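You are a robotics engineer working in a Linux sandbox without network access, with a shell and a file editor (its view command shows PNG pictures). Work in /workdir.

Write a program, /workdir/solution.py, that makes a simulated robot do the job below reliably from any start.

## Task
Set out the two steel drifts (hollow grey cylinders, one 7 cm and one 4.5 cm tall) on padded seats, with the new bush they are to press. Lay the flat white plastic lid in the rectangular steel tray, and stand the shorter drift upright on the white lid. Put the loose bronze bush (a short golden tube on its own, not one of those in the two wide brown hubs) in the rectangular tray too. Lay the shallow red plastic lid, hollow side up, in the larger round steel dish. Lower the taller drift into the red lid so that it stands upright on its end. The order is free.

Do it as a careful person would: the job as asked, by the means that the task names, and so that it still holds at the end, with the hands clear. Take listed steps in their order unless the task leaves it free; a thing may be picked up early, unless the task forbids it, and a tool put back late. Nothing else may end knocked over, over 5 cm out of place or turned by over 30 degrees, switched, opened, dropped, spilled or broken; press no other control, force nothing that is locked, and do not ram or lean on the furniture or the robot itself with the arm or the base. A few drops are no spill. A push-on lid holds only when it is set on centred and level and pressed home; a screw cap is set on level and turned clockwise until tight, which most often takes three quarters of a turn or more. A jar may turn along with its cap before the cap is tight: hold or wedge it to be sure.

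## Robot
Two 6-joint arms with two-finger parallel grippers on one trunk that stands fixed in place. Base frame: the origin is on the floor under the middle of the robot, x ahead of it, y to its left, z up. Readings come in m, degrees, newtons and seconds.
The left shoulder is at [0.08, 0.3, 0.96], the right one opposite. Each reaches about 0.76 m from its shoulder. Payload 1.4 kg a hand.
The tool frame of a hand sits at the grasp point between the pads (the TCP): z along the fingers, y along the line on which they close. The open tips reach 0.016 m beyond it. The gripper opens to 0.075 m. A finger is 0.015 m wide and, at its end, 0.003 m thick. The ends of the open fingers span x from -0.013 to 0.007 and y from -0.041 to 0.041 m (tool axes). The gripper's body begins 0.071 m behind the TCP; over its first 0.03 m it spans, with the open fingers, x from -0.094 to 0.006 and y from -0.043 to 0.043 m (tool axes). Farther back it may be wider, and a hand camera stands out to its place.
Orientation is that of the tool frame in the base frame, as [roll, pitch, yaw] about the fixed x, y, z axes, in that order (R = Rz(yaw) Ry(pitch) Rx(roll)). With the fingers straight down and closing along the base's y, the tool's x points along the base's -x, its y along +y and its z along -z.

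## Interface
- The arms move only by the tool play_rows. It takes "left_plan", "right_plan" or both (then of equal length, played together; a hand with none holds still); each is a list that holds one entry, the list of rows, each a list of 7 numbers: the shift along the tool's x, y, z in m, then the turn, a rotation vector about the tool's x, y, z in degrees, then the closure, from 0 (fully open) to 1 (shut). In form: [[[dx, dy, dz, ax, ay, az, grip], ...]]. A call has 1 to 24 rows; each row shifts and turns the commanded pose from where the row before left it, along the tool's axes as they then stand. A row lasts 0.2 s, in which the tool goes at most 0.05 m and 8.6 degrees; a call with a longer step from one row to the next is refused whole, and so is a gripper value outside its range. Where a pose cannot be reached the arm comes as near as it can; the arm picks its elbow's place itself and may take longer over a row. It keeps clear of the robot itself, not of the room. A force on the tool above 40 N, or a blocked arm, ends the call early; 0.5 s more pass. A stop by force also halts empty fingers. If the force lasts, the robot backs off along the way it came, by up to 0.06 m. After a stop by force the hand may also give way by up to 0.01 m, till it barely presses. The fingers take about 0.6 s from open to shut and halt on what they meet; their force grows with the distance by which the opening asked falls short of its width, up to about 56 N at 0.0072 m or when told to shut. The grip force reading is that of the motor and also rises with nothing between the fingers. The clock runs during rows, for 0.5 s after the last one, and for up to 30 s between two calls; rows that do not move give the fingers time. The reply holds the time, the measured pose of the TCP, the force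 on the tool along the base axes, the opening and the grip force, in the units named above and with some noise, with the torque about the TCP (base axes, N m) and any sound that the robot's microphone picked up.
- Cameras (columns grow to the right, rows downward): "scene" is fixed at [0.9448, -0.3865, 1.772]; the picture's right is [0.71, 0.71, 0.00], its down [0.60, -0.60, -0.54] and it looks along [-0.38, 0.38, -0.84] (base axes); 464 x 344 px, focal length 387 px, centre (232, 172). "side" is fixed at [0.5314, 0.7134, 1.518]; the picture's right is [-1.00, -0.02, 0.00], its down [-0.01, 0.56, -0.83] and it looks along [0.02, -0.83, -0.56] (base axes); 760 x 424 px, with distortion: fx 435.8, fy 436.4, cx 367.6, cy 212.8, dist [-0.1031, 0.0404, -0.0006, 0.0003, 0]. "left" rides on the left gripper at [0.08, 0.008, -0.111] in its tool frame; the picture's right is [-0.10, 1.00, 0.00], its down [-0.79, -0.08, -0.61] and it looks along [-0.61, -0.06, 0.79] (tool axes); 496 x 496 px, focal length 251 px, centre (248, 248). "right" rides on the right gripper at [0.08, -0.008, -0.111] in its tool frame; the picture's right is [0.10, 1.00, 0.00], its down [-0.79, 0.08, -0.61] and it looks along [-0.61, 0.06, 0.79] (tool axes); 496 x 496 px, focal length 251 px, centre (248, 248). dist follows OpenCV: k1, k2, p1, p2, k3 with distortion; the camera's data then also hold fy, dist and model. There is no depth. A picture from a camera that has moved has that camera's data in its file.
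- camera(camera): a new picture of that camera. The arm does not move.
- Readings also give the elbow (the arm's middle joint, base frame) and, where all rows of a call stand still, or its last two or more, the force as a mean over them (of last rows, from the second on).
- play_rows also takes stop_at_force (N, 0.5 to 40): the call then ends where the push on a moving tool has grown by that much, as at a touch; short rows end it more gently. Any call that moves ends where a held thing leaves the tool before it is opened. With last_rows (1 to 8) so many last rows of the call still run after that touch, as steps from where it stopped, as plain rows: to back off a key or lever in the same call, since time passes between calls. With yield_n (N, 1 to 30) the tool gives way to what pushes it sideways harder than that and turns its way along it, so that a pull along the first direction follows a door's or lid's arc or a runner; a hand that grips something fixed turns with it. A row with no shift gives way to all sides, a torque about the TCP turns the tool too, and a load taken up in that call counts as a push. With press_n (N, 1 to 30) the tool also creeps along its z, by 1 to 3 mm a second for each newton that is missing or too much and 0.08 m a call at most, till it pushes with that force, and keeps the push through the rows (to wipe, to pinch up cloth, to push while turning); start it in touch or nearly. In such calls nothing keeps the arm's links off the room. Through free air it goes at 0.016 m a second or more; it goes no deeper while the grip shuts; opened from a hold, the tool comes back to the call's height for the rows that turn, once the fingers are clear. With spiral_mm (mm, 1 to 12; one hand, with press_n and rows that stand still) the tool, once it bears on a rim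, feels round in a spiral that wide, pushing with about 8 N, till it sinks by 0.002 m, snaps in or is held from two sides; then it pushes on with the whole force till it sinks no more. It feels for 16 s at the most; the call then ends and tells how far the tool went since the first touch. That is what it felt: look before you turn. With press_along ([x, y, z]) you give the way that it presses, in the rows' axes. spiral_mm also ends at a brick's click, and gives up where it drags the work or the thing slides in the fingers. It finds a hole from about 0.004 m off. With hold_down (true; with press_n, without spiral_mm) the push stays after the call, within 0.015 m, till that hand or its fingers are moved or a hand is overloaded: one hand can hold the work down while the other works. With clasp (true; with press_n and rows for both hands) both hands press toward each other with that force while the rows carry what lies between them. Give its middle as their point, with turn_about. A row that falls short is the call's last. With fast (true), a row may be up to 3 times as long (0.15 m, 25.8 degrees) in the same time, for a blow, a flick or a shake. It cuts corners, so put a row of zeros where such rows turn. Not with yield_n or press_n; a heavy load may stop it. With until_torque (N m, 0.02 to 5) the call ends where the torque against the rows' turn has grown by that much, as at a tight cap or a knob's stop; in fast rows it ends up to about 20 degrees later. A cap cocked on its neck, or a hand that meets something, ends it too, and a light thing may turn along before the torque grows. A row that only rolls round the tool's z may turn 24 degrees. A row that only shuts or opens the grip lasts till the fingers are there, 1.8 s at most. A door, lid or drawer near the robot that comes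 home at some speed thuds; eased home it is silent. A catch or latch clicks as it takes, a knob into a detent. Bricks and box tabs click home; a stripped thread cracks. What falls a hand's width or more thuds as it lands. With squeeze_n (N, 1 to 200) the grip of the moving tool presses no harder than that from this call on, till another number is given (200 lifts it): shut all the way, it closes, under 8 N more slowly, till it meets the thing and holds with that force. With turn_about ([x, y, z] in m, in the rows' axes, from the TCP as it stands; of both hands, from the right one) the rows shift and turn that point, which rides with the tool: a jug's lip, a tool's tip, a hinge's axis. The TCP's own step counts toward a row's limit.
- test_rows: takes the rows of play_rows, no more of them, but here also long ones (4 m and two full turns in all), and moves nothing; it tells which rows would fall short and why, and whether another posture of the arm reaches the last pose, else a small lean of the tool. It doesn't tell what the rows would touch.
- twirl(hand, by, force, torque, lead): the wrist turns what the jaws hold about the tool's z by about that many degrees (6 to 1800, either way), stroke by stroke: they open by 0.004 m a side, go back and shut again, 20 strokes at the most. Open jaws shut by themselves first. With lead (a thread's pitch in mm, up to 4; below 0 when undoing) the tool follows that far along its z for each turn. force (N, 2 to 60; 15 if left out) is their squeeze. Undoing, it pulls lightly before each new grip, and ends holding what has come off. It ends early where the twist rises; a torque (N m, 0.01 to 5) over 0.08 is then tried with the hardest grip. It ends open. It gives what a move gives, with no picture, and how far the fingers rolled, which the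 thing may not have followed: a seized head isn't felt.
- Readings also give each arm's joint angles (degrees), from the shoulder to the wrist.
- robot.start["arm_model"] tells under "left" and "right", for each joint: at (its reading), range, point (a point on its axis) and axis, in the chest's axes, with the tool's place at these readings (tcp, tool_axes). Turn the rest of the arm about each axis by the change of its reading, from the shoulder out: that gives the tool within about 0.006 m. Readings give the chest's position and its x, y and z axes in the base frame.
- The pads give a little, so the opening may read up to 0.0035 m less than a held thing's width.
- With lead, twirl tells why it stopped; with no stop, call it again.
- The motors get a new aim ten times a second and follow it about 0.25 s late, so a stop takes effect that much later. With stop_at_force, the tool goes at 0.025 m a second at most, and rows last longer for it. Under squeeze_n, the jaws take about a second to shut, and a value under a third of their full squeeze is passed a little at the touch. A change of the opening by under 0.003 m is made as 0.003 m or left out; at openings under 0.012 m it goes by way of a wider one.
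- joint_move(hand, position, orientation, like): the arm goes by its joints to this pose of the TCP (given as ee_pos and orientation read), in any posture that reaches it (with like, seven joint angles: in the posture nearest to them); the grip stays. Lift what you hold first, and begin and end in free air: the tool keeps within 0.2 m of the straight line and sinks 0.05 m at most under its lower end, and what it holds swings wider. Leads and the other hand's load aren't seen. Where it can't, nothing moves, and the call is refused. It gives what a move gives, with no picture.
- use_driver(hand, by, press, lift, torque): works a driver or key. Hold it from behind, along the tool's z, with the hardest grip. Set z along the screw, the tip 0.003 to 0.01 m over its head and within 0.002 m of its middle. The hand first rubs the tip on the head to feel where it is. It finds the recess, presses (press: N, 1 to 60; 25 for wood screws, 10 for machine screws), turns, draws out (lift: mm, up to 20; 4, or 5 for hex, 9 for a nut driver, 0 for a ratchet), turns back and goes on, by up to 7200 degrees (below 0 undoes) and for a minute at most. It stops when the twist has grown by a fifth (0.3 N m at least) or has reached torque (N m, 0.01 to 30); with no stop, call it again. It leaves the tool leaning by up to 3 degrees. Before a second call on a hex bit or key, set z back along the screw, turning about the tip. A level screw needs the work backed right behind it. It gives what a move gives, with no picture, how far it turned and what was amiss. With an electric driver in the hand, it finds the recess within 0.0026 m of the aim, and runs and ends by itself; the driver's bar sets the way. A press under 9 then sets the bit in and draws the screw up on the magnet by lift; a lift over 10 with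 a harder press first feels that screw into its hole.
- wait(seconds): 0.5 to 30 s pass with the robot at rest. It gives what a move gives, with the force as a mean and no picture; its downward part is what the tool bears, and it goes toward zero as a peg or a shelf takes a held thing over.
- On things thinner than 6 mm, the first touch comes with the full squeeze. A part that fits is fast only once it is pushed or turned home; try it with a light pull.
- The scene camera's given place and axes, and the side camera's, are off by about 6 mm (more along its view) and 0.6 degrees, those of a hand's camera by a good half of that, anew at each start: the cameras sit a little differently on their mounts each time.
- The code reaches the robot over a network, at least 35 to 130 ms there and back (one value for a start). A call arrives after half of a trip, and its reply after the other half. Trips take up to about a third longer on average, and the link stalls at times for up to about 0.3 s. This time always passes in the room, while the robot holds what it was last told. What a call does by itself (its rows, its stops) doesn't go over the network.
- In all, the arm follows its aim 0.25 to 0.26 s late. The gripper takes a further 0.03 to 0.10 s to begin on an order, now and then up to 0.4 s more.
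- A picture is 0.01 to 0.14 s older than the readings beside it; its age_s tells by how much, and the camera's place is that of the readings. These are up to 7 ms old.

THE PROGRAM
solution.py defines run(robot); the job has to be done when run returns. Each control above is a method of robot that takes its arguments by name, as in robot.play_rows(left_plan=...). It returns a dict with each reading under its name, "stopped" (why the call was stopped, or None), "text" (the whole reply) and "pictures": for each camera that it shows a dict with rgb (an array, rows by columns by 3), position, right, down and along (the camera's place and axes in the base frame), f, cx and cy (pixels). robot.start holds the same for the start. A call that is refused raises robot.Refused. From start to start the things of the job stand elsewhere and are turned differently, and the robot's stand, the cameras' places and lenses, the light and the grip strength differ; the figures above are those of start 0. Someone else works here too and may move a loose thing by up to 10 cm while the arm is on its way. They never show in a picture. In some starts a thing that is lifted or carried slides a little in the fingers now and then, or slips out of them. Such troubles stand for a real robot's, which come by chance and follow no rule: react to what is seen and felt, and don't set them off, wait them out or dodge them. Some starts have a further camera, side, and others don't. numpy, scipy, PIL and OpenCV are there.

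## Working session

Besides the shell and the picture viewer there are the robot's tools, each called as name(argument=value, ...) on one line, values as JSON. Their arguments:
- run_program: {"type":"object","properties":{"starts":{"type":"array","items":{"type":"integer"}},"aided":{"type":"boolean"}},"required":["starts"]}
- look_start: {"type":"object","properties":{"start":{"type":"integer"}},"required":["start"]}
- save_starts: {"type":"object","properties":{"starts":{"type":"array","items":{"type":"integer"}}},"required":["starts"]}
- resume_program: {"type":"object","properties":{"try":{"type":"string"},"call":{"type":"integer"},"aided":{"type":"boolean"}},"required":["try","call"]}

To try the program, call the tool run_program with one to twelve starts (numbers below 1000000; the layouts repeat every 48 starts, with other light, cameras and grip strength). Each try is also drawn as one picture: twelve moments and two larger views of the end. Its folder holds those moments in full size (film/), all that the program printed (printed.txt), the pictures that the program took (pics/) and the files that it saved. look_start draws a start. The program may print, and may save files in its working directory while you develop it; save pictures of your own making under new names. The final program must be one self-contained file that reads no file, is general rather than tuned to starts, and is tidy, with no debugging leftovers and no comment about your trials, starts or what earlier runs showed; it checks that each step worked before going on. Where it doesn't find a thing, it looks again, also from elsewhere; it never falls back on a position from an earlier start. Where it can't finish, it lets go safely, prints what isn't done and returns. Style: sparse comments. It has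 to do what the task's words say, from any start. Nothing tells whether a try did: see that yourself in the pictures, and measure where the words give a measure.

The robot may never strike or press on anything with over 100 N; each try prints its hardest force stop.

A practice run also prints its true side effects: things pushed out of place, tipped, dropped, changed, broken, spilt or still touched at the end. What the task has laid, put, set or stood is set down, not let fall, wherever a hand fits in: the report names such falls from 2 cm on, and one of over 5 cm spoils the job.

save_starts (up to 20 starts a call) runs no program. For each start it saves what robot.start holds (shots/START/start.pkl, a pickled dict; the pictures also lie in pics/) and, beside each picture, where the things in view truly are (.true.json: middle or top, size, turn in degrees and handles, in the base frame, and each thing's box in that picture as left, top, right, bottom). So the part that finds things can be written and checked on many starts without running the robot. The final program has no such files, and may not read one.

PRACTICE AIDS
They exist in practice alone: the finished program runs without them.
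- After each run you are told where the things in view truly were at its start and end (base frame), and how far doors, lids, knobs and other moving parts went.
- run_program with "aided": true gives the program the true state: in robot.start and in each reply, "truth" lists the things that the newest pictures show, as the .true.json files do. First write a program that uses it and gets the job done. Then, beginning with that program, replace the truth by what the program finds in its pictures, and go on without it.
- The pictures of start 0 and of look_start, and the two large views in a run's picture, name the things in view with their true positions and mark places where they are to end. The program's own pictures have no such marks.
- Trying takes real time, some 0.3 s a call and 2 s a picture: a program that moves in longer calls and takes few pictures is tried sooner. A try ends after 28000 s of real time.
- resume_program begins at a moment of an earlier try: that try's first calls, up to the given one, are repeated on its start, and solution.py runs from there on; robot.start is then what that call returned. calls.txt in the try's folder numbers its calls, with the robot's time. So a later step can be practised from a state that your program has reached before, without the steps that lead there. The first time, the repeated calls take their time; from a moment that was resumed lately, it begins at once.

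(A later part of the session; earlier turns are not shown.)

```bash
cd /workdir; sed -n 400,920p solution.py
```

```text
        for name, sigma in blocks:
            self.slot[name] = slice(len(spread), len(spread) + len(sigma))
            spread += sigma
        self.fixed = fixed
        self.x, self.cov = np.zeros(len(spread)), np.diag(np.square(spread))
        self.level, self.stance, self.lost_at, self.edge, self.backdrop = {}, {}, {}, {}, {}
        self.told_mount, self.mount, self.last_seen = {}, {}, {}
        for side in SIGN:
            view = View(side, start["pictures"][side])
            p, R = reading(start, side)
            self.told_mount[side] = R.T @ (view.told[0] - p), R.T @ view.told[1]
            self.mount[side] = calibrate_mount(view, self.told_mount[side], start[side + "_finger_gap"])

    def frame(self, name, x=None):
        state = (self.x if x is None else x)[self.slot[name]]
        return np.r_[state[:2], self.level[name]], rot(UP * state[2]) @ self.stance[name]

    def place(self, name):
        return self.frame(name)[0]

    def upright(self, name):
        return name in self.level and self.stance[name][2, 2] > 0.99

    def past_edge(self, points):
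        y, x = np.transpose(sorted(self.edge.values()) or [(0.0, 0.0)])
        return points[..., 0] - np.interp(points[..., 1], y, x)

    def surface(self, points, name):
        """Height of what a thing would stand on at these places."""
        height = np.full(points.shape[:-1], BENCH)
        for other in CARRIERS[name]:
            if self.upright(other):
                origin, axes = self.frame(other)
                over = beyond_rim(other, (points - origin) @ axes) < -0.004
                height = np.where(over, np.maximum(height, origin[2] + floor_of(other)), height)
        return height

    def seat(self, name):
        """The thing that this one rests on or in, if any."""
        points = placed(self.frame(name), body_points(name))
        lowest = np.r_[points.mean(0)[:2], points[:, 2].min()]
        for other in filter(self.upright, CARRIERS[name]):
            origin, axes = self.frame(other)
            if abs(lowest[2] - origin[2] - floor_of(other)) < 0.001 and beyond_rim(other, (lowest - origin) @ axes) < 0:
                return other
        return None

    def contents(self, name):
        """A hollow thing and all that is in it."""
        origin, axes = self.frame(name)
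        return [name] + [other for other in self.level if name in CARRIERS[other]
                         and beyond_rim(name, (middle(other, self.frame(other)) - origin) @ axes) < 0]

    def slide(self, name, shift):
        for other in self.contents(name):
            self.x[self.slot[other]][:2] += shift[:2]
            self.loosen(other, 0.005)

    @contextmanager
    def supposing(self, gone=None):
        """Plan for a while on changes that are then undone."""
        kept = self.x.copy(), self.cov.copy(), dict(self.level), dict(self.stance)
        self.level.pop(gone, None)
        yield
        self.x, self.cov, self.level, self.stance = kept

    def assume(self, name, place, axes, sigma):
        """Start the estimate of a thing afresh."""
        s = self.slot[name]
        self.x[s], self.level[name], self.stance[name] = [place[0], place[1], 0], place[2], axes
        self.cov[s, :] = self.cov[:, s] = 0
        self.cov[s, s] = np.diag([sigma ** 2, sigma ** 2, (sigma / 0.1) ** 2])

    def loosen(self, name, sigma):
        """Allow for a thing having been nudged, or for an arm's error having changed."""
        s = self.slot[name]
        spread = [sigma] * 3 + [0] * 3 + [3 * sigma] * 3 if name in SIGN else [sigma, sigma, 8 * sigma]
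        self.cov[s, s] += np.diag(np.square(spread))

    def forget(self, name):
        for other in [n for n in self.level if self.seat(n) == name]:
            self.forget(other)
        if name in self.level:
            self.lost_at.setdefault(name, self.place(name))
            del self.level[name]

    def twist_map(self, side, p, R):
        """Shift and turn of the tool per unit of each of the arm's errors."""
        _, _, points, axes = posture(side, p, R)
        along = np.stack([np.cross(axes[..., 1, :], UP), axes[..., 1, :], axes[..., 0, :]], -2)
        return np.block([[along, 0 * along], [np.cross(axes, p[..., None, :] - points), axes]]).swapaxes(-1, -2)

    def true_tool(self, side, p, R, x=None):
        twist = self.twist_map(side, p, R) @ (self.x if x is None else x)[self.slot[side]]
        return p + twist[:3], rot(twist[3:]) @ R

    def read_tool(self, side, p, R):
        """The reading at which the tool truly has this pose."""
        q, Q = p, R
        for _ in range(3):
            twist = self.twist_map(side, q, Q) @ self.x[self.slot[side]]
            q, Q = p - twist[..., :3], rot(-twist[..., 3:]) @ R
        return q, Q

    def told_tool(self, view):
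        offset, axes = self.told_mount[view.name]
        R = view.told[1] @ axes.T
        return view.told[0] - R @ offset, R

    def aim(self, view, x):
        """Give the view its pose under the state x; return its pivot and twist map."""
        if view.name not in SIGN:
            error = x[self.slot[view.name]]
            view.pose = view.told[0] + error[:3], rot(error[3:]) @ view.told[1]
            return view.pose[0], np.eye(6)
        told = self.told_tool(view)
        p, R = self.true_tool(view.name, *told, x)
        offset, axes = self.mount[view.name]
        view.pose = p + R @ offset, R @ axes
        return p, self.twist_map(view.name, *told)

    def in_sight(self, view, points, name, x=None):
        """Which points of a thing lie before the camera with no other thing in the way."""
        eye = view.pose[0]
        keep = (points - eye) @ view.pose[1][:, 2] > 0.03
        for other in self.level:
            if other != name:
                origin, axes = self.frame(other, x)
                keep &= ~screened(other, (points - origin) @ axes, (eye - origin) @ axes)
        return keep

    def exposed(self, view, name, origin, axes, x=None, streaks=False):
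        """The contour of a thing at this place that no other thing hides, and the whole contour's size."""
        eye = view.pose[0]
        points, tangents, outer = contour(name, (eye - origin) @ axes, streaks)
        points, tangents = origin + points @ axes.T, tangents @ axes.T
        keep = self.in_sight(view, points, name, x)
        return points[keep], tangents[keep], outer[keep], max(1, len(keep))

    def edges(self, view, name, x):
        """Visible edge points of a thing, with their pixels and image normals."""
        points, tangents, _, _ = self.exposed(view, name, *self.frame(name, x), x)
        pixels, normals = view.outline(points, tangents)
        keep = view.shows(pixels)
        return points[keep], pixels[keep], normals[keep]

    def evidence(self, view, name, origin, axes, span=0.002):
        """Log odds that the thing is within `span` of this place, and the likeliest shift."""
        points, tangents, outer, size = self.exposed(view, name, origin, axes, streaks=streaked(name, axes))
        shifts = lattice(span)
        found = traits(view, middle(name, (origin, axes)) + shifts, points + shifts[:, None], tangents, outer, 0.002) / size
        odds = found @ looks(name, axes)
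        return odds.max(), shifts[(odds + 20 * found[:, 0]).argmax()]

    def fit(self, view, names, start):
        """State and covariance that fit the picture's edges; each thing may be drawn a little off in it."""
        size = len(self.x)

        def measure(step, blur, span):
            x = self.x + step[:size]
            pivot, twist = self.aim(view, x)
            offsets, weights, rows = [np.zeros(0)], [np.zeros(0)], [np.zeros((0, len(step)))]
            for k, name in enumerate(names):
                points, pixels, normals = self.edges(view, name, x)
                if len(points) < 8:
                    continue
                g = np.einsum("ni,nij->nj", normals, view.motion(points))
                J, own = np.zeros((len(points), len(step))), slice(size + 2 * k, size + 2 * k + 2)
                J[:, self.slot[name]] = np.column_stack([g[:, :2], np.cross(points - self.frame(name, x)[0], g)[:, 2]])
                J[:, self.slot[view.name]] = -np.hstack([g, np.cross(points - pivot, g)]) @ twist
                J[:, own] = normals
                d, w = view.snap(pixels + step[own], normals, blur, span)
                offsets.append(d)
                weights.append(w / (0.4 ** 2 + (g ** 2).sum(1) * 0.0005 ** 2) * min(1, 20 / len(points)))
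                rows.append(J)
            return np.concatenate(offsets), np.concatenate(weights), np.vstack(rows)

        prior = block_diag(np.linalg.inv(self.cov), np.eye(2 * len(names)) / (0.6 if view.name in SIGN else 1.5) ** 2)
        step, information = settle(measure, np.r_[start, np.zeros(2 * len(names))], prior, PASSES)
        return self.x + step[:size], np.linalg.inv(information)[:size, :size]

    def support(self, view, name, x):
        """Agreement of the picture with each visible edge point of a thing."""
        self.aim(view, x)
        return view.agreement(*self.edges(view, name, x)[1:], 1.0, 0.07)

    def starts(self, view, names):
        """Likely camera errors, by sampling the present uncertainty against the picture's edges."""
        pivot, twist = self.aim(view, self.x)
        s, rng = self.slot[view.name], np.random.default_rng(0)
        pixels, normals, shifts = [], [], []
        for name in names:
            points, u, n = self.edges(view, name, self.x)
            A = view.motion(points)
            shift = np.zeros((len(points), 2, len(self.x)))
            shift[..., s] = -np.concatenate([A, np.cross((points - pivot)[:, None], A)], -1) @ twist
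            shift[..., self.slot[name].start:self.slot[name].start + 2] = A[..., :2]
            pixels.append(u[::2])
            normals.append(n[::2])
            shifts.append(shift[::2])
        pixels, normals, shifts = (np.concatenate(a) for a in (pixels, normals, shifts))
        root = np.linalg.cholesky(self.cov)
        shifts = shifts.reshape(-1, len(self.x)) @ root
        _, size, basis = np.linalg.svd(shifts, full_matrices=False)
        size = size[:8] / np.sqrt(len(pixels))
        basis = basis[:8]
        shifts = (shifts @ basis.T).astype(np.float32)
        z = rng.normal(size=(int(np.clip(12 * size[0] * size[1], 300, 9000)), len(basis))) * np.clip(size / 4, 0, 1.3)
        for blur, jitter in ((3.0, 3.0), (2.0, 1.5), (1.5, 0.0)):
            trial = pixels + (z.astype(np.float32) @ shifts.T).reshape(len(z), -1, 2)
            merit = 0.7 * view.agreement(trial, normals, blur).sum(1) - 0.5 * (z ** 2).sum(1)
            z = z[np.argsort(-merit)[:40]]
            if jitter:
                z = np.vstack([z] + [z + rng.normal(size=z.shape) * np.minimum(jitter / size, 0.7) for _ in range(30)])
        picks = []
        for candidate in z:
            if all(np.linalg.norm((candidate - p) * size) > 4 for p in picks):
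                picks.append(candidate)
        return [root @ basis.T @ p for p in picks[:3]]

    def best_fit(self, view, names):
        prior = np.linalg.inv(self.cov)

        def merit(fit):
            x = fit[0]
            return 0.6 * sum(self.support(view, n, x).sum() for n in names) - 0.5 * (x - self.x) @ prior @ (x - self.x)

        best = max((self.fit(view, names, start) for start in self.starts(view, names)), key=merit)
        x, shifts = best[0].copy(), lattice(0.008)
        self.aim(view, x)
        for name in names:
            points, _, normals = self.edges(view, name, best[0])
            agreement = view.agreement(view.project(points + shifts[:, None]), normals, 1.0, 0.07).sum(1)
            x[self.slot[name]][:2] += shifts[(agreement - 400 * np.linalg.norm(shifts, axis=1)).argmax(), :2]
        return best if np.allclose(x, best[0]) else max(best, self.fit(view, names, x - self.x), key=merit)

    def update(self, view):
        """Fold a picture into the estimate; return the log odds that it gives for each thing in view."""
        if view.name in SIGN:
            p, R = self.told_tool(view)
            last_p, last_R = self.last_seen.get(view.name, (p, R))
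            self.last_seen[view.name] = p, R
            self.loosen(view.name, 0.0007 + 0.008 * np.linalg.norm(p - last_p) + 0.0012 * np.linalg.norm(rotvec(R @ last_R.T)))
        names = [n for n in self.level if len(self.support(view, n, self.x)) >= 8]
        before, odds = self.x, {}
        while names:
            self.x, cov = self.best_fit(view, names)
            self.aim(view, self.x)
            odds.update({n: self.evidence(view, n, *self.frame(n))[0] for n in names})
            if min(odds[n] for n in names) > DOUBT:
                self.cov = cov
                break
            self.x, names = before, [n for n in names if odds[n] > DOUBT]
        self.aim(view, self.x)
        view.aligned = view.name in self.fixed or sum(odds[n] for n in names) > 2
        if view.aligned and view.name in SIGN:
            self.measure_edge(view)
        return odds

    def measure_edge(self, view):
        """The bench's front edge shows as a bright lip over a dark face."""
        y = view.pose[0][1]
        slope, x, dy = np.meshgrid(np.linspace(-0.1, 0.1, 11), np.arange(0.3, 0.7, 0.001), np.linspace(-0.12, 0.12, 25), indexing="ij")
        points = np.stack([x + slope * dy + 0.006, y + dy, np.full(x.shape, BENCH - 0.009)], -1)
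        pixels = view.project(points)
        light = view.read(view.smooth, pixels).mean(-1)
        seen = view.shows(pixels) & ((points - view.pose[0]) @ view.pose[1][:, 2] > 0.03)
        seen = seen[:, 4:] & seen[:, :-4]
        rise = ((light[:, 4:] - light[:, :-4]) * seen).sum(-1) / np.maximum(seen.sum(-1), 20)
        found = x[0, 2 + rise.max(0).argmax(), 0]
        if rise.max() > 0.6 and (view.name not in self.edge or abs(found - self.edge[view.name][1]) < 0.015):
            self.edge[view.name] = y, found

    def mask_hand(self, view, gap):
        view.pose = self.mount[view.name]
        for part in gripper_parts(gap):
            hide(view, part)


def lattice(span):
    return np.mgrid[-span:span + 1e-6:0.002, -span:span + 1e-6:0.002, 0:1].reshape(3, -1).T


def hide(view, points, margin=3):
    hull = cv2.convexHull(np.clip(view.project(points), -3000, 3000).astype(np.int32))
    cv2.fillConvexPoly(view.hidden, hull, 255)
    cv2.polylines(view.hidden, [hull], True, 255, 2 * margin)


def reading(reply, side):
    R = Rotation.from_euler("xyz", reply[side + "_orientation"], degrees=True).as_matrix()
    return np.array(reply[side + "_ee_pos"], float), R


Hold = namedtuple("Hold", "name width frame goals")
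BACKLASH = np.radians([0.07, 0.55, 0.15, 0.35, 0.25, 0.28])


def blend(a, b, share):
    return a[0] + share * (b[0] - a[0]), rot(share * rotvec(b[1] @ a[1].T)) @ a[1]


def between(a, b, step):
    count = int(np.ceil(max(np.linalg.norm(b[0] - a[0]) / step, np.linalg.norm(rotvec(b[1] @ a[1].T)) / 0.09, 1)))
    return [blend(a, b, (k + 1) / count) for k in range(count)]


class Arm:
    """Moves one hand to true poses, working off the sag and friction that its readings show."""

    def __init__(self, robot, world, side):
        self.robot, self.world, self.side = robot, world, side
        self.reply = robot.start
        self.command = self.goal = self.read()
        self.lead = np.zeros(6)
        self.grip = 0.0
        self.holds = None

    def read(self):
        return reading(self.reply, self.side)

    def pose(self):
        return self.world.true_tool(self.side, *self.read())

    @property
    def gap(self):
        return self.reply[self.side + "_finger_gap"]

    def play(self, poses, **options):
        """Send commanded poses as rows; false if the robot stopped early or did not follow."""
        poses = [q for a, b in zip([self.command] + poses, poses) for q in between(a, b, 0.048)]
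        for k in range(0, len(poses), 24):
            part = poses[k:k + 24]
            rows = [[*(Q.T @ (p - q)), *np.degrees(rotvec(Q.T @ R)), self.grip] for (q, Q), (p, R) in zip([self.command] + part, part)]
            self.reply = self.robot.play_rows(**{self.side + "_plan": [np.array(rows).tolist()]}, **options)
            self.command = part[-1]
            if self.reply["stopped"] or np.linalg.norm(self.command[0] - self.read()[0]) > 0.075:
                self.command = self.goal = self.read()
                self.lead = np.zeros(6)
                return False
        return True

    def leading(self, pose):
        """The pose that the motors must aim at for the friction in the joints to leave the tool at this one."""
        _, _, points, axes = posture(self.side, *pose)
        return pose[0] + self.lead @ np.cross(axes, pose[0] - points), rot(self.lead @ axes) @ pose[1]

    def stride(self, pose):
        """Near full stretch the elbow must swing fast, so the tool goes slowly."""
        slack = min(posture(self.side, *q)[1] for q in (pose, self.world.true_tool(self.side, *pose)))
        return 0.003 + 0.3 * max(0, slack)

    def travel(self, start, goals, step, rest):
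        p, R = self.leading(start)
        shift, turn = self.command[0] - p, self.command[1] @ R.T
        path, angles, poses = [start], posture(self.side, *start)[0], []
        for a, b in zip([start] + goals, goals):
            for pose in between(a, b, step):
                path += between(path[-1], pose, min(self.stride(path[-1]), self.stride(pose)))
        for pose in path[1:]:
            before, angles = angles, posture(self.side, *pose)[0]
            self.lead = np.clip(self.lead + 8 * np.radians(angles - before), -BACKLASH, BACKLASH)
            p, R = self.leading(pose)
            poses.append((p + shift, turn @ R))
        self.goal = goals[-1]
        return self.play(list(zip(*eased(self.side, *stacked(poses + poses[-1:] * rest)))))

    def move(self, *poses, step=0.03, tolerance=None):
        """Go through free air along true poses."""
        goals = [self.world.read_tool(self.side, *pose) for pose in poses]
        done = self.travel(self.read(), goals, step, 2 if tolerance else 0)
        for _ in range(4 if tolerance else 0):
            if not done or np.linalg.norm(self.goal[0] - self.read()[0]) < tolerance:
                break
            done = self.travel(self.read(), goals[-1:], step, 1)
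        return done

    def push(self, *poses, step=0.005):
        """Go on from the last goal, so that what the hand touches holds it back softly."""
        return self.travel(self.goal, [self.world.read_tool(self.side, *pose) for pose in poses], step, 1)

    def set_gap(self, gap, **options):
        self.grip = float(np.clip(1 - gap / MAX_GAP, 0, 1))
        return self.play([self.command], **options)


# Sections through the hollow things: (distance beyond the rim, height), from the middle outward.
SECTIONS = {
    "tray": [(-0.2, 0.004), (-0.014, 0.004), (-0.005, 0.056), (0.0, 0.056), (-0.010, 0.0)],
    "dish": [(-0.2, 0.014), (-0.011, 0.014), (-0.002, 0.042), (0.001, 0.042), (-0.005, 0.0)],
    "red lid": [(-0.2, 0.004), (-0.006, 0.004), (-0.002, 0.012), (0.0, 0.012), (-0.003, 0.0)],
}
TIP, HEEL = np.array([[0.006, 0.0, 0.016], [-0.013, 0.0, 0.016]])
ROOM = 0.012


def floor_of(name):
    return SECTIONS[name][0][1] if name in SECTIONS else SHAPES[name][1]


def distance_to(name, b, z):
    """Signed distance to a thing's wall from points that lie b beyond its rim and z over its foot."""
    top = SHAPES[name][1]
    section = np.array(SECTIONS.get(name, [(-0.2, top), (0.0, top), (0.0, 0.0), (-0.2, 0.0)]))
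    walls = section[name in SECTIONS:]
    distance = np.full(b.shape, np.inf)
    for (b0, z0), (db, dz) in zip(walls, np.diff(walls, axis=0)):
        t = np.clip(((b - b0) * db + (z - z0) * dz) / (db * db + dz * dz), 0, 1)
        distance = np.minimum(distance, np.hypot(b - b0 - t * db, z - z0 - t * dz))
    foot = np.argmin(section[:, 1])
    depth = np.interp(b, *section[:foot].T) - z
    inside = (z > -0.002) & (depth > 0.001) & (b < section[foot, 0] * (1 - z / top))
    return np.where(inside, -depth if name in SECTIONS else -distance, distance)


def clearance(world, points, ignore=()):
    """Least distance to the things from each set of points."""
    distance = np.full(points.shape[:-1], 0.03)
    for name in set(world.level) - set(ignore):
        origin, axes = world.frame(name)
        corners = placed((origin, axes), body_points(name))
        near = np.ones(distance.shape, bool)
        for k in range(3):
            near &= (points[..., k] > corners[:, k].min() - 0.03) & (points[..., k] < corners[:, k].max() + 0.03)
        local = (points[near] - origin) @ axes
        distance[near] = np.minimum(distance[near], distance_to(name, beyond_rim(name, local), local[:, 2]))
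    return distance.min(-1)


def bench_clearance(world, points):
    ahead, above = world.past_edge(points), points[..., 2] - BENCH
    return np.where(ahead > 0, above, np.hypot(ahead, np.maximum(above, 0))).min(-1)


@lru_cache(maxsize=None)
def hand_points(gap):
    """Points on the fingers, and on the body and camera, in the tool frame."""
    z = np.linspace(0.016, -0.07, 19)
    back = np.interp(-z, [-0.016, -0.003, 0.031, 0.07], [-0.013, -0.015, -0.038, -0.065])
    thick = np.interp(-z, [-0.016, 0.01, 0.043, 0.055, 0.07], [0.0034, 0.008, 0.021, 0.022, 0.01])
    fingers = [np.column_stack([0.0065 + s * (back - 0.0065), side * (gap / 2 + t * thick), z])
               for side in (-1, 1) for s, t in ((0, 0), (0, 1), (0.5, 1), (1, 0.8), (1, 0))]
    grid = np.mgrid[-0.094:0.006:9j, -0.046:0.046:9j, -0.101:-0.071:3j].reshape(3, -1).T
    box = grid[(abs(grid[:, 0] + 0.044) > 0.045) | (abs(grid[:, 1]) > 0.045)]
    circle = ring("hand", 1.0, 10)[0]
    parts = [box] + [0.033 * circle + [-OFFSET, 0, z] for z in (-0.12, -0.145, -0.17, -0.2)]
    parts += [0.006 * circle[::2, ::-1] + [x, 0, -0.111] for x in np.arange(0.01, 0.07, 0.01)]
    parts += [0.016 * np.roll(circle, k, axis=1) + [0.08, y, -0.111] for k in range(3) for y in (-0.006, 0.006)]
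    return np.vstack(fingers), np.vstack(parts)


def swept(gap):
    """Points between the pads, where there must be nothing but the thing to be taken."""
    ways = np.arange(-gap / 2, gap / 2, 0.002)[:, None] * [0, 1, 0]
    return np.vstack([corner + ways for corner in (TIP, HEEL, np.zeros(3))])


def body_points(name):
    """Points round a thing's foot and top, in its own frame."""
    radius, height, _ = SHAPES[name]
    return np.vstack([ring(name, radius, 16)[0] + z * UP for z in (0, height)])


def placed(pose, points):
    return pose[0][..., None, :] + points @ pose[1].swapaxes(-1, -2)


def reach(arm, pose):
    """How much stretch and joint travel (as a length) the arm has left at true poses."""
    angles, slack, _, _ = posture(arm.side, *arm.world.read_tool(arm.side, *pose))
    travel = np.minimum(angles - JOINT_RANGE[0], JOINT_RANGE[1] - angles).min(-1)
    return np.minimum(np.minimum(slack - 0.001, posture(arm.side, *pose)[1]), 0.003 * (travel - 2))


def raised(arm, pose, height):
    """The pose at another height, drawn back toward the shoulder if the arm would be too stretched there."""
    def slack(p):
        return np.minimum(*(posture(arm.side, *q)[1] for q in ((p, pose[1]), arm.world.read_tool(arm.side, p, pose[1]))))

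    p, wanted = pose[0].copy(), np.clip(slack(pose[0]), 0.003, 0.015)
    p[..., 2] = height
    for _ in range(3):
        p = p - np.maximum(0, wanted - slack(p))[..., None] * heading(bearing(arm.side, p))
    return p, pose[1]


def room(world, pose, gap, load=None, ignore=()):
    """Clearance of the hand and its load (points in the tool frame) at true poses."""
    fingers, body = (placed(pose, points) for points in hand_points(round(gap, 3)))
    pinches = abs(pose[1][..., 2, 1]) > 0.8
    over_bench = np.where(pinches, bench_clearance(world, fingers), fingers[..., 2].min(-1) - BENCH)
    parts = [clearance(world, fingers, ignore), clearance(world, body), bench_clearance(world, body),
             np.where(over_bench < -0.001, -0.03, 0.03)]
    return np.min(parts if load is None else parts + [clearance(world, placed(pose, load), ignore)], 0)


def room_along(world, path, gap, load=None, ignore=()):
    poses = [path[0]] + [pose for a, b in zip(path, path[1:]) for pose in between(a, b, 0.012)]
    return room(world, stacked(poses), gap, load, ignore).min()


def stacked(poses):
    return np.array([p for p, _ in poses]), np.array([R for _, R in poses])


# How standing things are held: fingertip height over the foot and lead past the axis, spare opening to
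# take and to leave, squeeze, and how far the thing may lean when set down.
Grip = namedtuple("Grip", "height lead take leave squeeze lean")
GRIPS = {
    "bush": Grip(0.008, 0.002, 0.027, 0.007, 25, 9),
    "red lid": Grip(0.003, 0.002, 0.007, 0.007, 22, 12),
    "short drift": Grip(0.023, 0.005, 0.039, 0.024, 200, 3),
    "tall drift": Grip(0.044, 0.005, 0.043, 0.028, 200, 3),
}
Way = namedtuple("Way", "pose gap width entry")
Goal = namedtuple("Goal", "spots stance")
TILTS = range(40, 74, 3)
SWINGS = (0, 8, -8, 16, -16, 25, -25, 40, -40)
FALLEN_GRIPS = ([(tilt, 0) for tilt in (61, 55, 67, 73, 49, 40, 30, 20, 82, 90, 110, 125, 140, 150)]
                + [(tilt, 180) for tilt in (30, 40, 55, 70, 90, 120)] + [(90, 90), (90, -90)])
OVERHEAD = 0.975
```

```bash
cd /workdir; sed -n 920,1345p solution.py
```

```text
OVERHEAD = 0.975
# How far the soft wrist moves a drift outward while it is pressed down.
CREEP = 0.003


def choose(arm, candidates, gap, path_margin, ignore=()):
    """The (score, pose) with the most room and reach for its cost, out of (cost, pose) pairs."""
    if not candidates:
        return -1.0, None
    costs, poses = np.array([c for c, _ in candidates]), stacked([pose for _, pose in candidates])
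    bound = np.minimum(reach(arm, poses) + 0.001, ROOM)
    able = bound > -0.003
    bound[able] = np.minimum(bound[able], room(arm.world, (poses[0][able], poses[1][able]), gap, ignore=ignore))
    winner = -1.0, None
    for k in np.argsort(costs - bound)[:40]:
        if bound[k] - costs[k] <= winner[0] + 0.0003:
            break
        pose = candidates[k][1]
        winner = max(winner, (min(bound[k], path_margin(pose)) - costs[k], pose), key=first)
    return winner


def shifted(pose, shift):
    return pose[0] + shift, pose[1]


def overhead(arm, pose, load=None):
    """The pose lifted until the hand and its load are above everything."""
    points = np.vstack(hand_points(MAX_GAP) + (() if load is None else (load,)))
    return raised(arm, pose, max(pose[0][2], OVERHEAD - (points @ pose[1][2]).min()))


def above(arm, pose, height):
    """On the slant along which the shoulder alone lowers the hand to the pose."""
    return shifted(pose, height * (UP - 0.4 * heading(bearing(arm.side, pose[0]))))


def run_up(pose):
    return shifted(pose, 0.012 * UP - 0.035 * pose[1][:, 2])


def in_tool(pose, frame):
    return (frame[0] - pose[0]) @ pose[1], pose[1].T @ frame[1]


def tool_at(frame, held):
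    R = frame[1] @ held[1].T
    return frame[0] - R @ held[0], R


def load_points(name, held):
    return placed(held, body_points(name))


def side_grips(arm, name):
    """Ways to hold a standing thing: a cost, the width between the pads, and the (cost, pose) pairs that do it."""
    foot, grip = arm.world.place(name), GRIPS[name]
    for tilt in sorted(TILTS, key=lambda t: abs(t - 49)):
        candidates = []
        for swing in SWINGS + (60, -60):
            azimuth = bearing(arm.side, foot) + swing
            R = attitude(azimuth, tilt)
            candidates.append((abs(swing) * 5e-5, (foot + grip.height * UP + grip.lead * heading(azimuth) - R @ TIP, R)))
        yield abs(tilt - 49) * 5e-5, 2 * SHAPES[name][0], candidates


def fallen_grips(arm, name):
    """The same for a fallen thing: from all round its axis, across it or by its ends."""
    (origin, axes), (radius, length, _) = arm.world.frame(name), SHAPES[name]
    for tilt, roll in FALLEN_GRIPS:
        height = GRIPS[name].height + 0.008 if roll == 0 and tilt <= 90 else length / 2
        candidates = []
        for spin, depth in product(range(0, 360, 10), (0.012, 0.008, 0.005)):
            R, ahead = attitude(spin, tilt, roll), heading(spin)
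            p = height * UP + (depth - abs(ahead @ R @ (TIP - HEEL)) / 2) * ahead - R @ (TIP + HEEL) / 2
            if tilt_of(axes @ R) < 75:
                candidates.append((0.4 * (0.012 - depth), (origin + axes @ p, axes @ R)))
        yield 0.0, length if abs(roll) == 90 else 2 * radius, candidates


def plan_take(arm, name, gap, candidates):
    def path_margin(pose):
        path = [overhead(arm, run_up(pose)), run_up(pose), pose, overhead(arm, pose)]
        return min(room_along(arm.world, path, gap, ignore=[name]), clearance(arm.world, placed(pose, swept(gap)), [name]))

    return choose(arm, candidates, gap, path_margin, [name])


def standing(arm, name, held, spot):
    """(cost, tool axes) pairs with which a held thing stands near a spot; the bush may also lie."""
    allowed = GRIPS[name].lean
    tilts = range(31, 74, 6) if name == "bush" else tilt_of(held[1].T) + np.arange(-allowed, allowed + 1, 3)
    for tilt, swing in product(tilts, SWINGS):
        R = attitude(bearing(arm.side, spot) + swing, tilt)
        lean = np.degrees(np.arccos(np.clip(R[2] @ held[1][:, 2], -1, 1)))
        lean = abs((lean + 45) % 90 - 45) if name == "bush" else lean
        if lean < allowed + 4:
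            yield abs(swing) * 5e-5 + 0.002 * lean / allowed, R


def lying(arm, name, held, spot, turns=range(0, 360, 20)):
    """The same for laying a drift down."""
    for turn, spin in product(turns, range(0, 360, 10)):
        R = tipped(bearing(arm.side, spot) + turn, 90) @ rot(UP * np.radians(spin)) @ held[1].T
        roll = posture(arm.side, spot, R)[0][5]
        if tilt_of(R) < 70 and abs(roll) < 110:
            yield abs(roll) * 1e-5, R


def crosswise(arm, name, held, spot):
    """Lying across the arm's reach, where the wrist can take a drift so as to stand it up."""
    return lying(arm, name, held, spot, (-108, -95, 95, 108))


def anyhow(arm, name, held, spot):
    return [(0.0, attitude(bearing(arm.side, spot), tilt)) for tilt in range(20, 70, 10)]


def plan_set(arm, name, held, width, goal):
    """The pose that puts a held thing on one of the goal's spots."""
    load, gap = load_points(name, held), leaving(name, width, goal)
    candidates, drops = [], [0] if "drift" in name and goal.stance is standing else [0, 0.005, 0.01]
    for turn_cost, R in goal.stance(arm, name, held, np.mean([spot for _, spot in goal.spots], 0)):
        offset = np.r_[(R @ middle(name, held))[:2], (load @ R[2]).min()]
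        candidates += [(cost + turn_cost + 0.3 * drop, (spot + drop * UP - offset, R))
                       for (cost, spot), drop in product(goal.spots, drops)]

    def path_margin(pose):
        down = [overhead(arm, above(arm, pose, 0.03), load), above(arm, pose, 0.03), above(arm, pose, 0.015)]
        away = [pose, run_up(pose), overhead(arm, run_up(pose))]
        return min(room_along(arm.world, down, gap, load, flat), room_along(arm.world, away, gap, None, flat))

    flat = ["white lid"]
    return choose(arm, candidates, gap, path_margin, flat)


def leaving(name, width, goal):
    return min(MAX_GAP, width + (GRIPS[name].leave if goal.stance is standing else 0.012))


def seat_goal(arm, name):
    """Where a thing may stand on its seat."""
    world, seat = arm.world, SEATS[name]
    origin, axes = world.frame(seat)
    origin = origin + floor_of(seat) * UP
    if name == "white lid":
        spots = [(0.1 * (0.012 - x) + 0.009 * (y < 0), origin + axes @ [x, y, 0]) for x in (0.012, 0.005) for y in (0.027, -0.027)]
        return Goal([(cost - min(0, clearance(world, spot + body_points(name), [name, seat])), spot) for cost, spot in spots], standing)
    if seat == "tray":
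        spots = origin + np.mgrid[-0.03:0.03:7j, -0.054:0.054:13j, 0:0:1j].reshape(3, -1).T @ axes.T
        if not world.upright("white lid") or world.seat("white lid") != "tray":
            spots = spots[(spots - origin) @ axes[:, 1] < -0.04]
        gaps = clearance(world, spots[:, None] + body_points(name) + 0.002 * UP, [name])
        return Goal([(0.5 * max(0, ROOM - gap), spot) for gap, spot in zip(gaps, spots) if gap > 0.002], standing)
    if seat == "red lid":
        origin = origin - CREEP * heading(bearing(arm.side, origin))
    play, price = {"white lid": (0.016, 0.15), "dish": (0.021, 0.1), "red lid": (0.004, 0.6)}[seat]
    ways = [heading(a) * r for r in (play / 2, play) for a in range(0, 360, 45)]
    return Goal([(price * np.linalg.norm(way), origin + way) for way in [np.zeros(3)] + ways], standing)


def free_spots(world, name, costs):
    """The cheapest few (cost, place) pairs on the free strip along the bench's edge."""
    spots = np.mgrid[0.04:0.1:4j, -0.42:0.42:43j, BENCH:BENCH:1j].reshape(3, -1).T
    spots[:, 0] -= world.past_edge(spots * [0, 1, 0])
    cost = costs(spots) + 0.03 * np.maximum(0, 0.06 - world.past_edge(spots))
    for other in set(world.level) - {name}:
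        frame = world.frame(other)
        apart = np.linalg.norm((spots - middle(other, frame))[:, :2], axis=1) - SHAPES[other][0] - SHAPES[name][0]
        cost += 0.15 * np.maximum(0, 0.06 - apart)
    return [(cost[k] - cost.min(), spots[k]) for k in np.argsort(cost)[:5]]


def aside_goal(arm, name):
    """Standing on the bench near its seat, out of the lanes along which the hands go to the containers."""
    containers = [arm.world.place(other) for other in CONTAINERS if other in arm.world.level]
    own = CONTAINERS[name in ("red lid", "tall drift")]

    def costs(spots):
        cost = 0.1 * np.maximum(0, np.linalg.norm(spots - arm_base(arm.side), axis=1) - 0.58)
        for place in containers:
            side = "left" if place[1] > 0 else "right"
            cost += 0.05 * np.maximum(0, 0.09 - abs((spots - place) @ heading(bearing(side, place) + 90)))
        return cost + (0.02 * abs(spots[:, 1] - arm.world.place(own)[1]) if own in arm.world.level else 0)

    return Goal(free_spots(arm.world, name, costs), standing)


def lying_goal(arm, name):
    """Lying on the bench near the shoulder."""
    def costs(spots):
        return 0.1 * np.maximum(0.42, np.linalg.norm(spots - arm_base(arm.side), axis=1))

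    return Goal(free_spots(arm.world, name, costs), lying)


def turning_goal(arm, name):
    return lying_goal(arm, name)._replace(stance=crosswise)


def last_resort(arm, name):
    return lying_goal(arm, name)._replace(stance=anyhow)


def plan_carry(arm, name, goal):
    """The best (score, way) to take a thing such that it can also be put down at the goal."""
    world, winner = arm.world, (-1.0, None)
    frame = world.frame(name)
    for cost, width, candidates in (side_grips if world.upright(name) else fallen_grips)(arm, name):
        if not (candidates and goal.spots and any(goal.stance(arm, name, in_tool(candidates[0][1], frame), goal.spots[0][1]))):
            continue
        for gap in sorted({min(MAX_GAP, width + spare) for spare in (GRIPS[name].take, 0.014)}, reverse=True):
            price = cost + 0.5 * max(0, min(0.024, GRIPS[name].take) - gap + width)
            score, pose = plan_take(arm, name, gap, candidates) if ROOM - price > winner[0] else winner
            if score - price > max(winner[0], -0.005):
                with world.supposing(gone=name):
                    there = plan_set(arm, name, in_tool(pose, frame), width, goal)[0]
                winner = max(winner, (min(score, there) - price, Way(pose, gap, width, run_up(pose)[0] - pose[0])), key=first)
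                if there < score:
                    break
    return winner


def bite(name, middles, axes):
    """How deep between the pads a drift lies, and how far from square to them, all in the tool frame."""
    radius, length, _ = SHAPES[name]
    skew = np.arcsin(np.clip(abs(axes[:, 1]), 0, 1))
    usable = np.maximum(0, length / 2 - 0.003 - radius * np.tan(skew))
    x, _, z = (middles + np.linspace(-usable, usable, 15)[..., None] * axes).T
    depth = np.min([TIP[2] - z, TIP[0] - x, x - HEEL[0], z + 0.015], 0)
    return np.sort(depth, 1)[:, -3], np.degrees(skew)


def plan_extract(arm, name):
    """(score, way) pairs for picking a drift or the bush out of a tight place; the jaws may turn it as they close."""
    world, rng = arm.world, np.random.default_rng(0)
    (radius, length, _), frame = SHAPES[name], world.frame(name)
    centre = middle(name, frame)
    slant = above(arm, (centre, LEVEL), 0.035)[0] - centre

    def judge(trials, gap):
        R = attitude(bearing(arm.side, centre) + trials[:, 0], trials[:, 1], trials[:, 2])
        p, entry = centre - np.einsum("kij,kj->ki", R, trials[:, 3:]), slant - R[..., 1] * (slant @ R)[:, 1:2]
        axes = frame[1][:, 2] @ R
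        depth, skew = bite(name, trials[:, 3:], axes)
        endwise = (skew > 55) & (length < 0.05)
        cost = 0.5 * np.maximum(0, 0.006 - depth) + 2 * np.maximum(0, 0.002 - depth)
        cost += 0.1 * np.maximum(0, abs(unit(axes[:, ::2])[:, 1]) - 0.88) * ~endwise + 0.1 * abs(trials[:, 4])
        cost += np.interp(np.where(endwise, 90 - skew, skew), [0, 25, 42, 90], [0, 0.001, 0.003, 0.05])
        score = np.minimum(0.7 * reach(arm, (p, R)) - 0.002, 0.006) - cost
        for share in (0, 0.3, 0.6):
            able = score > max(-0.015, np.sort(score)[-200] if share else -1)
            pose = (p + share * entry)[able], R[able]
            fingers = (placed(pose, hand_points(round(gap, 3))[0]) - frame[0]) @ frame[1]
            margin = np.minimum(room(world, pose, gap, None if share else swept(gap), [name]),
                                distance_to(name, beyond_rim(name, fingers), fingers[..., 2]).min(1))
            score[able] = np.minimum(score[able], margin - cost[able])
            score[~able] -= 0.03
        k = score.argmax()
        return score, Way((p[k], R[k]), gap, length if endwise[k] else 2 * radius, entry[k])

    spread = np.array([30, 15, 0 if world.upright(name) else 35, 0.012, 0.006, 0.012])
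    for gap in np.linspace(2 * radius + 0.009, MAX_GAP, 4):
        trials = [0, 50, 0, 0, 0, 0.008] + spread * rng.normal(size=(4000, 6))
        for jitter in (0.3, 0.15, 0.08, 0.04):
            trials = trials[np.argsort(-judge(trials, gap)[0])[:30]]
            trials = np.vstack([trials] + [trials + jitter * spread * rng.normal(size=trials.shape) for _ in range(15)])
        scores, way = judge(trials, gap)
        yield scores.max(), way


def squared(name, held, width):
    """A thing's frame in the tool frame once the jaws have centred it and turned it square."""
    radius, length, _ = SHAPES[name]
    axis = held[1][:, 2]
    aim = unit(axis * ([1, 0, 1] if width == 2 * radius else [0, 1, 0]))
    axes = rot(unit(np.cross(axis, aim)) * np.arccos(min(1, axis @ aim))) @ held[1]
    return middle(name, held) * [1, 0, 1] - axes[:, 2] * length / 2, axes


WALL_GAP, WALL_SLOPE = 0.03, np.radians(10)


def roomiest(world, name, length):
    """The place at this distance from a thing where it would have most room round it."""
    spots = world.place(name) + length * heading(np.arange(0, 360, 15))
    gaps = clearance(world, spots[:, None] + body_points(name) + 0.002 * UP, [name])
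    return spots[np.argmax(gaps - 0.05 * spots[:, 0])]


def plan_slide(arm, name, shift):
    """The pose that pinches the wall of a hollow thing so as to slide it."""
    world, (radius, top, _) = arm.world, SHAPES[name]
    (origin, axes), inside = world.frame(name), world.contents(name)
    trail = origin + np.linspace(0.25, 1, 4)[:, None, None] * shift
    apart = [beyond_rim(name, (placed(world.frame(other), body_points(other)) - trail) @ axes).min()
             for other in world.level if other not in (*inside, *CARRIERS[name])]
    free = min(apart + [world.past_edge(origin + shift) - radius])
    points, normals = ring(name, radius - 0.005, 72)
    candidates = []
    for (point, normal), sense, tilt in product(zip(points, normals @ axes.T), (1, -1), range(30, 66, 5)):
        along, tip = np.cross(UP, normal), origin + axes @ point + max(top - 0.016, floor_of(name) + 0.002) * UP
        azimuth = np.degrees(np.arctan2(sense * along[1], sense * along[0]))
        swing, R = azimuth - bearing(arm.side, tip), rot(WALL_SLOPE * along) @ attitude(azimuth, tilt)
        if abs(swing) < 45:
            candidates.append((abs(swing) * 5e-5 + abs(tilt - 40) * 5e-5, (tip - R @ TIP, R)))

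    def path_margin(pose):
        path = [pose, shifted(pose, shift), overhead(arm, shifted(pose, shift))]
        return min(free, room_along(world, [overhead(arm, pose), pose], WALL_GAP), room(world, pose, 0.012) + 0.008,
                   room_along(world, path, WALL_GAP, ignore=inside), reach(arm, path[1]))

    return choose(arm, candidates, WALL_GAP, path_margin)


HOOK_GAP, PINCH_GAP, SLIP_GAP = 0.05, 0.04, 0.012
LID_RADIUS, LID_INSET, LID_READY = SHAPES["white lid"][0], 0.015, 0.024


def hook_lead(tilt):
    """How far beyond the white lid's middle the fingertips are when they bear on its far edge."""
    return np.sqrt(LID_RADIUS ** 2 - HOOK_GAP ** 2 / 4) + 0.004 * np.tan(np.radians(tilt))


def plan_hook(arm):
    """The pose behind the white lid from which it is drawn to the bench's edge."""
    world, lid = arm.world, arm.world.place("white lid")
    candidates = []
    for azimuth, tilt in product(range(-50, 51, 10), range(30, 55, 4)):
        R = attitude(azimuth, tilt)
        pose = lid + (hook_lead(tilt) + 0.007) * heading(azimuth) - R @ TIP, R
        candidates.append((abs(azimuth) * 8e-5 + abs(tilt - 42) * 5e-5, pose))

    def path_margin(pose):
        ahead = forward(pose)
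        way = -((world.past_edge(lid) - LID_INSET) / ahead[0] + 0.007) * ahead
        trail = lid + np.linspace(0.4, 1, 8)[:, None, None] * way + body_points("white lid")
        return min(room_along(world, [overhead(arm, pose), pose, shifted(pose, way)], HOOK_GAP, ignore=["white lid"]),
                   clearance(world, trail, ["white lid"]).min() + 0.008)

    return choose(arm, candidates, HOOK_GAP, path_margin, ["white lid"])


def forward(pose):
    return unit(pose[1][:, 2] * [1, 1, 0])


def pinching(world, azimuth, tilt, roll):
    """The pose with one finger over and one under the overhanging part of the white lid."""
    lid, R, ahead = world.place("white lid"), attitude(azimuth, tilt, roll), heading(azimuth)
    fingers = hand_points(PINCH_GAP)[0] @ R.T
    low = fingers[fingers @ R[:, 1] * R[2, 1] < 0] + (LID_RADIUS - 0.004) * -ahead + lid
    back = max(0, (world.past_edge(low).max() + 0.005) / ahead[0])
    return lid + 0.003 * UP - (LID_RADIUS - 0.004 + back) * ahead, R


def plan_pinch(arm):
    world, candidates = arm.world, []
    for azimuth, tilt, roll in product(range(-45, 46, 15), (84, 78, 72, 66), (90, -90)):
        pose = pinching(world, azimuth, tilt, roll)
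        overlap = LID_RADIUS + TIP[2] - np.linalg.norm((pose[0] - world.place("white lid"))[:2])
        hinge = posture(arm.side, *backed(pose))[2][3]
        if overlap > 0.011 and np.hypot(max(0, hinge[0] - 0.14), max(0, hinge[2] - 0.94)) > 0.055:
            candidates.append((0.5 * (0.02 - overlap) + (84 - tilt) * 2e-4 + abs(azimuth) * 2e-5 + (roll < 0) * 0.001, pose))

    def path_margin(pose):
        path = [overhead(arm, backed(pose)), backed(pose), pose]
        return min(room_along(world, path, PINCH_GAP, ignore=["white lid"]), reach(arm, stacked(path)).min() + 0.007)

    return choose(arm, candidates, PINCH_GAP, path_margin, ["white lid"])


def backed(pose):
    return shifted(pose, -0.03 * forward(pose))


def plan_lay(arm, held, goal):
    """The pose that rests the white lid's far edge such that the lid will lie on one of the goal's spots."""
    world, load = arm.world, load_points("white lid", held)
    candidates = []
    for (cost, spot), swing, tilt in product(goal.spots, range(-32, 25, 8), range(43, 66, 3)):
        azimuth = bearing(arm.side, spot) + swing
        R = attitude(azimuth, tilt, 90 * np.sign(held[1][1, 2]))
        toe = spot + LID_RADIUS * heading(azimuth)
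        candidates.append((cost + (65 - tilt) * 2e-4, (toe - R @ held[0] - LID_RADIUS * R[:, 2], R)))

    def path_margin(pose):
        return min(room_along(world, [overhead(arm, above(arm, pose, 0.03), load), above(arm, pose, 0.03), pose], SLIP_GAP),
                   room_along(world, [pose, slid_out(pose), overhead(arm, slid_out(pose))], SLIP_GAP))

    return choose(arm, candidates, SLIP_GAP, path_margin)


def pinched(up, ahead=LID_RADIUS):
    """The white lid's frame in the tool frame when it is pinched."""
    return np.array([0, -up * 0.0025, ahead]), rot([-up * np.pi / 2, 0, 0])


def plan_white_lid(arm):
    """The worst score of the moves that the white lid still needs."""
    near = arm.world.past_edge(arm.world.place("white lid")) < LID_READY
    score, pose = plan_pinch(arm) if near else plan_hook(arm)
    if pose is None:
        return score
    with arm.world.supposing(gone="white lid"):
        return min(score + 0.003 * near, plan_lay(arm, pinched(1), seat_goal(arm, "white lid"))[0] + 0.002)


def slid_out(pose):
    return shifted(pose, 0.002 * UP - 0.028 * pose[1][:, 2])


# Tilts of its axis at which a thing may come to rest after a fall.
RESTS = {"white lid": (8, 20, 40, 60), "red lid": (180, 20, 42, 64, 116, 138, 160), "bush": (90,),
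         "short drift": (90, 180, 12, 60, 78, 102, 120), "tall drift": (90, 57, 68, 80, 100, 112)}

# Loose things that lie farther from the bench's edge than this are less likely to be the ones meant.
WITHIN_REACH = 0.24


def stances(name, fallen):
    """The (azimuth, tilt) pairs in which a thing is looked for."""
    if name == "tray":
        return [(azimuth, 0) for azimuth in range(-80, 91, 10)]
    turns = {tilt: range(0, 180 if name == "bush" else 360, 12 if 45 < tilt < 135 else 30) for tilt in RESTS.get(name, ())}
    return [(0, 0)] + [(a, tilt) for tilt in turns if fallen for a in (turns[tilt] if tilt < 180 else [0])]
```

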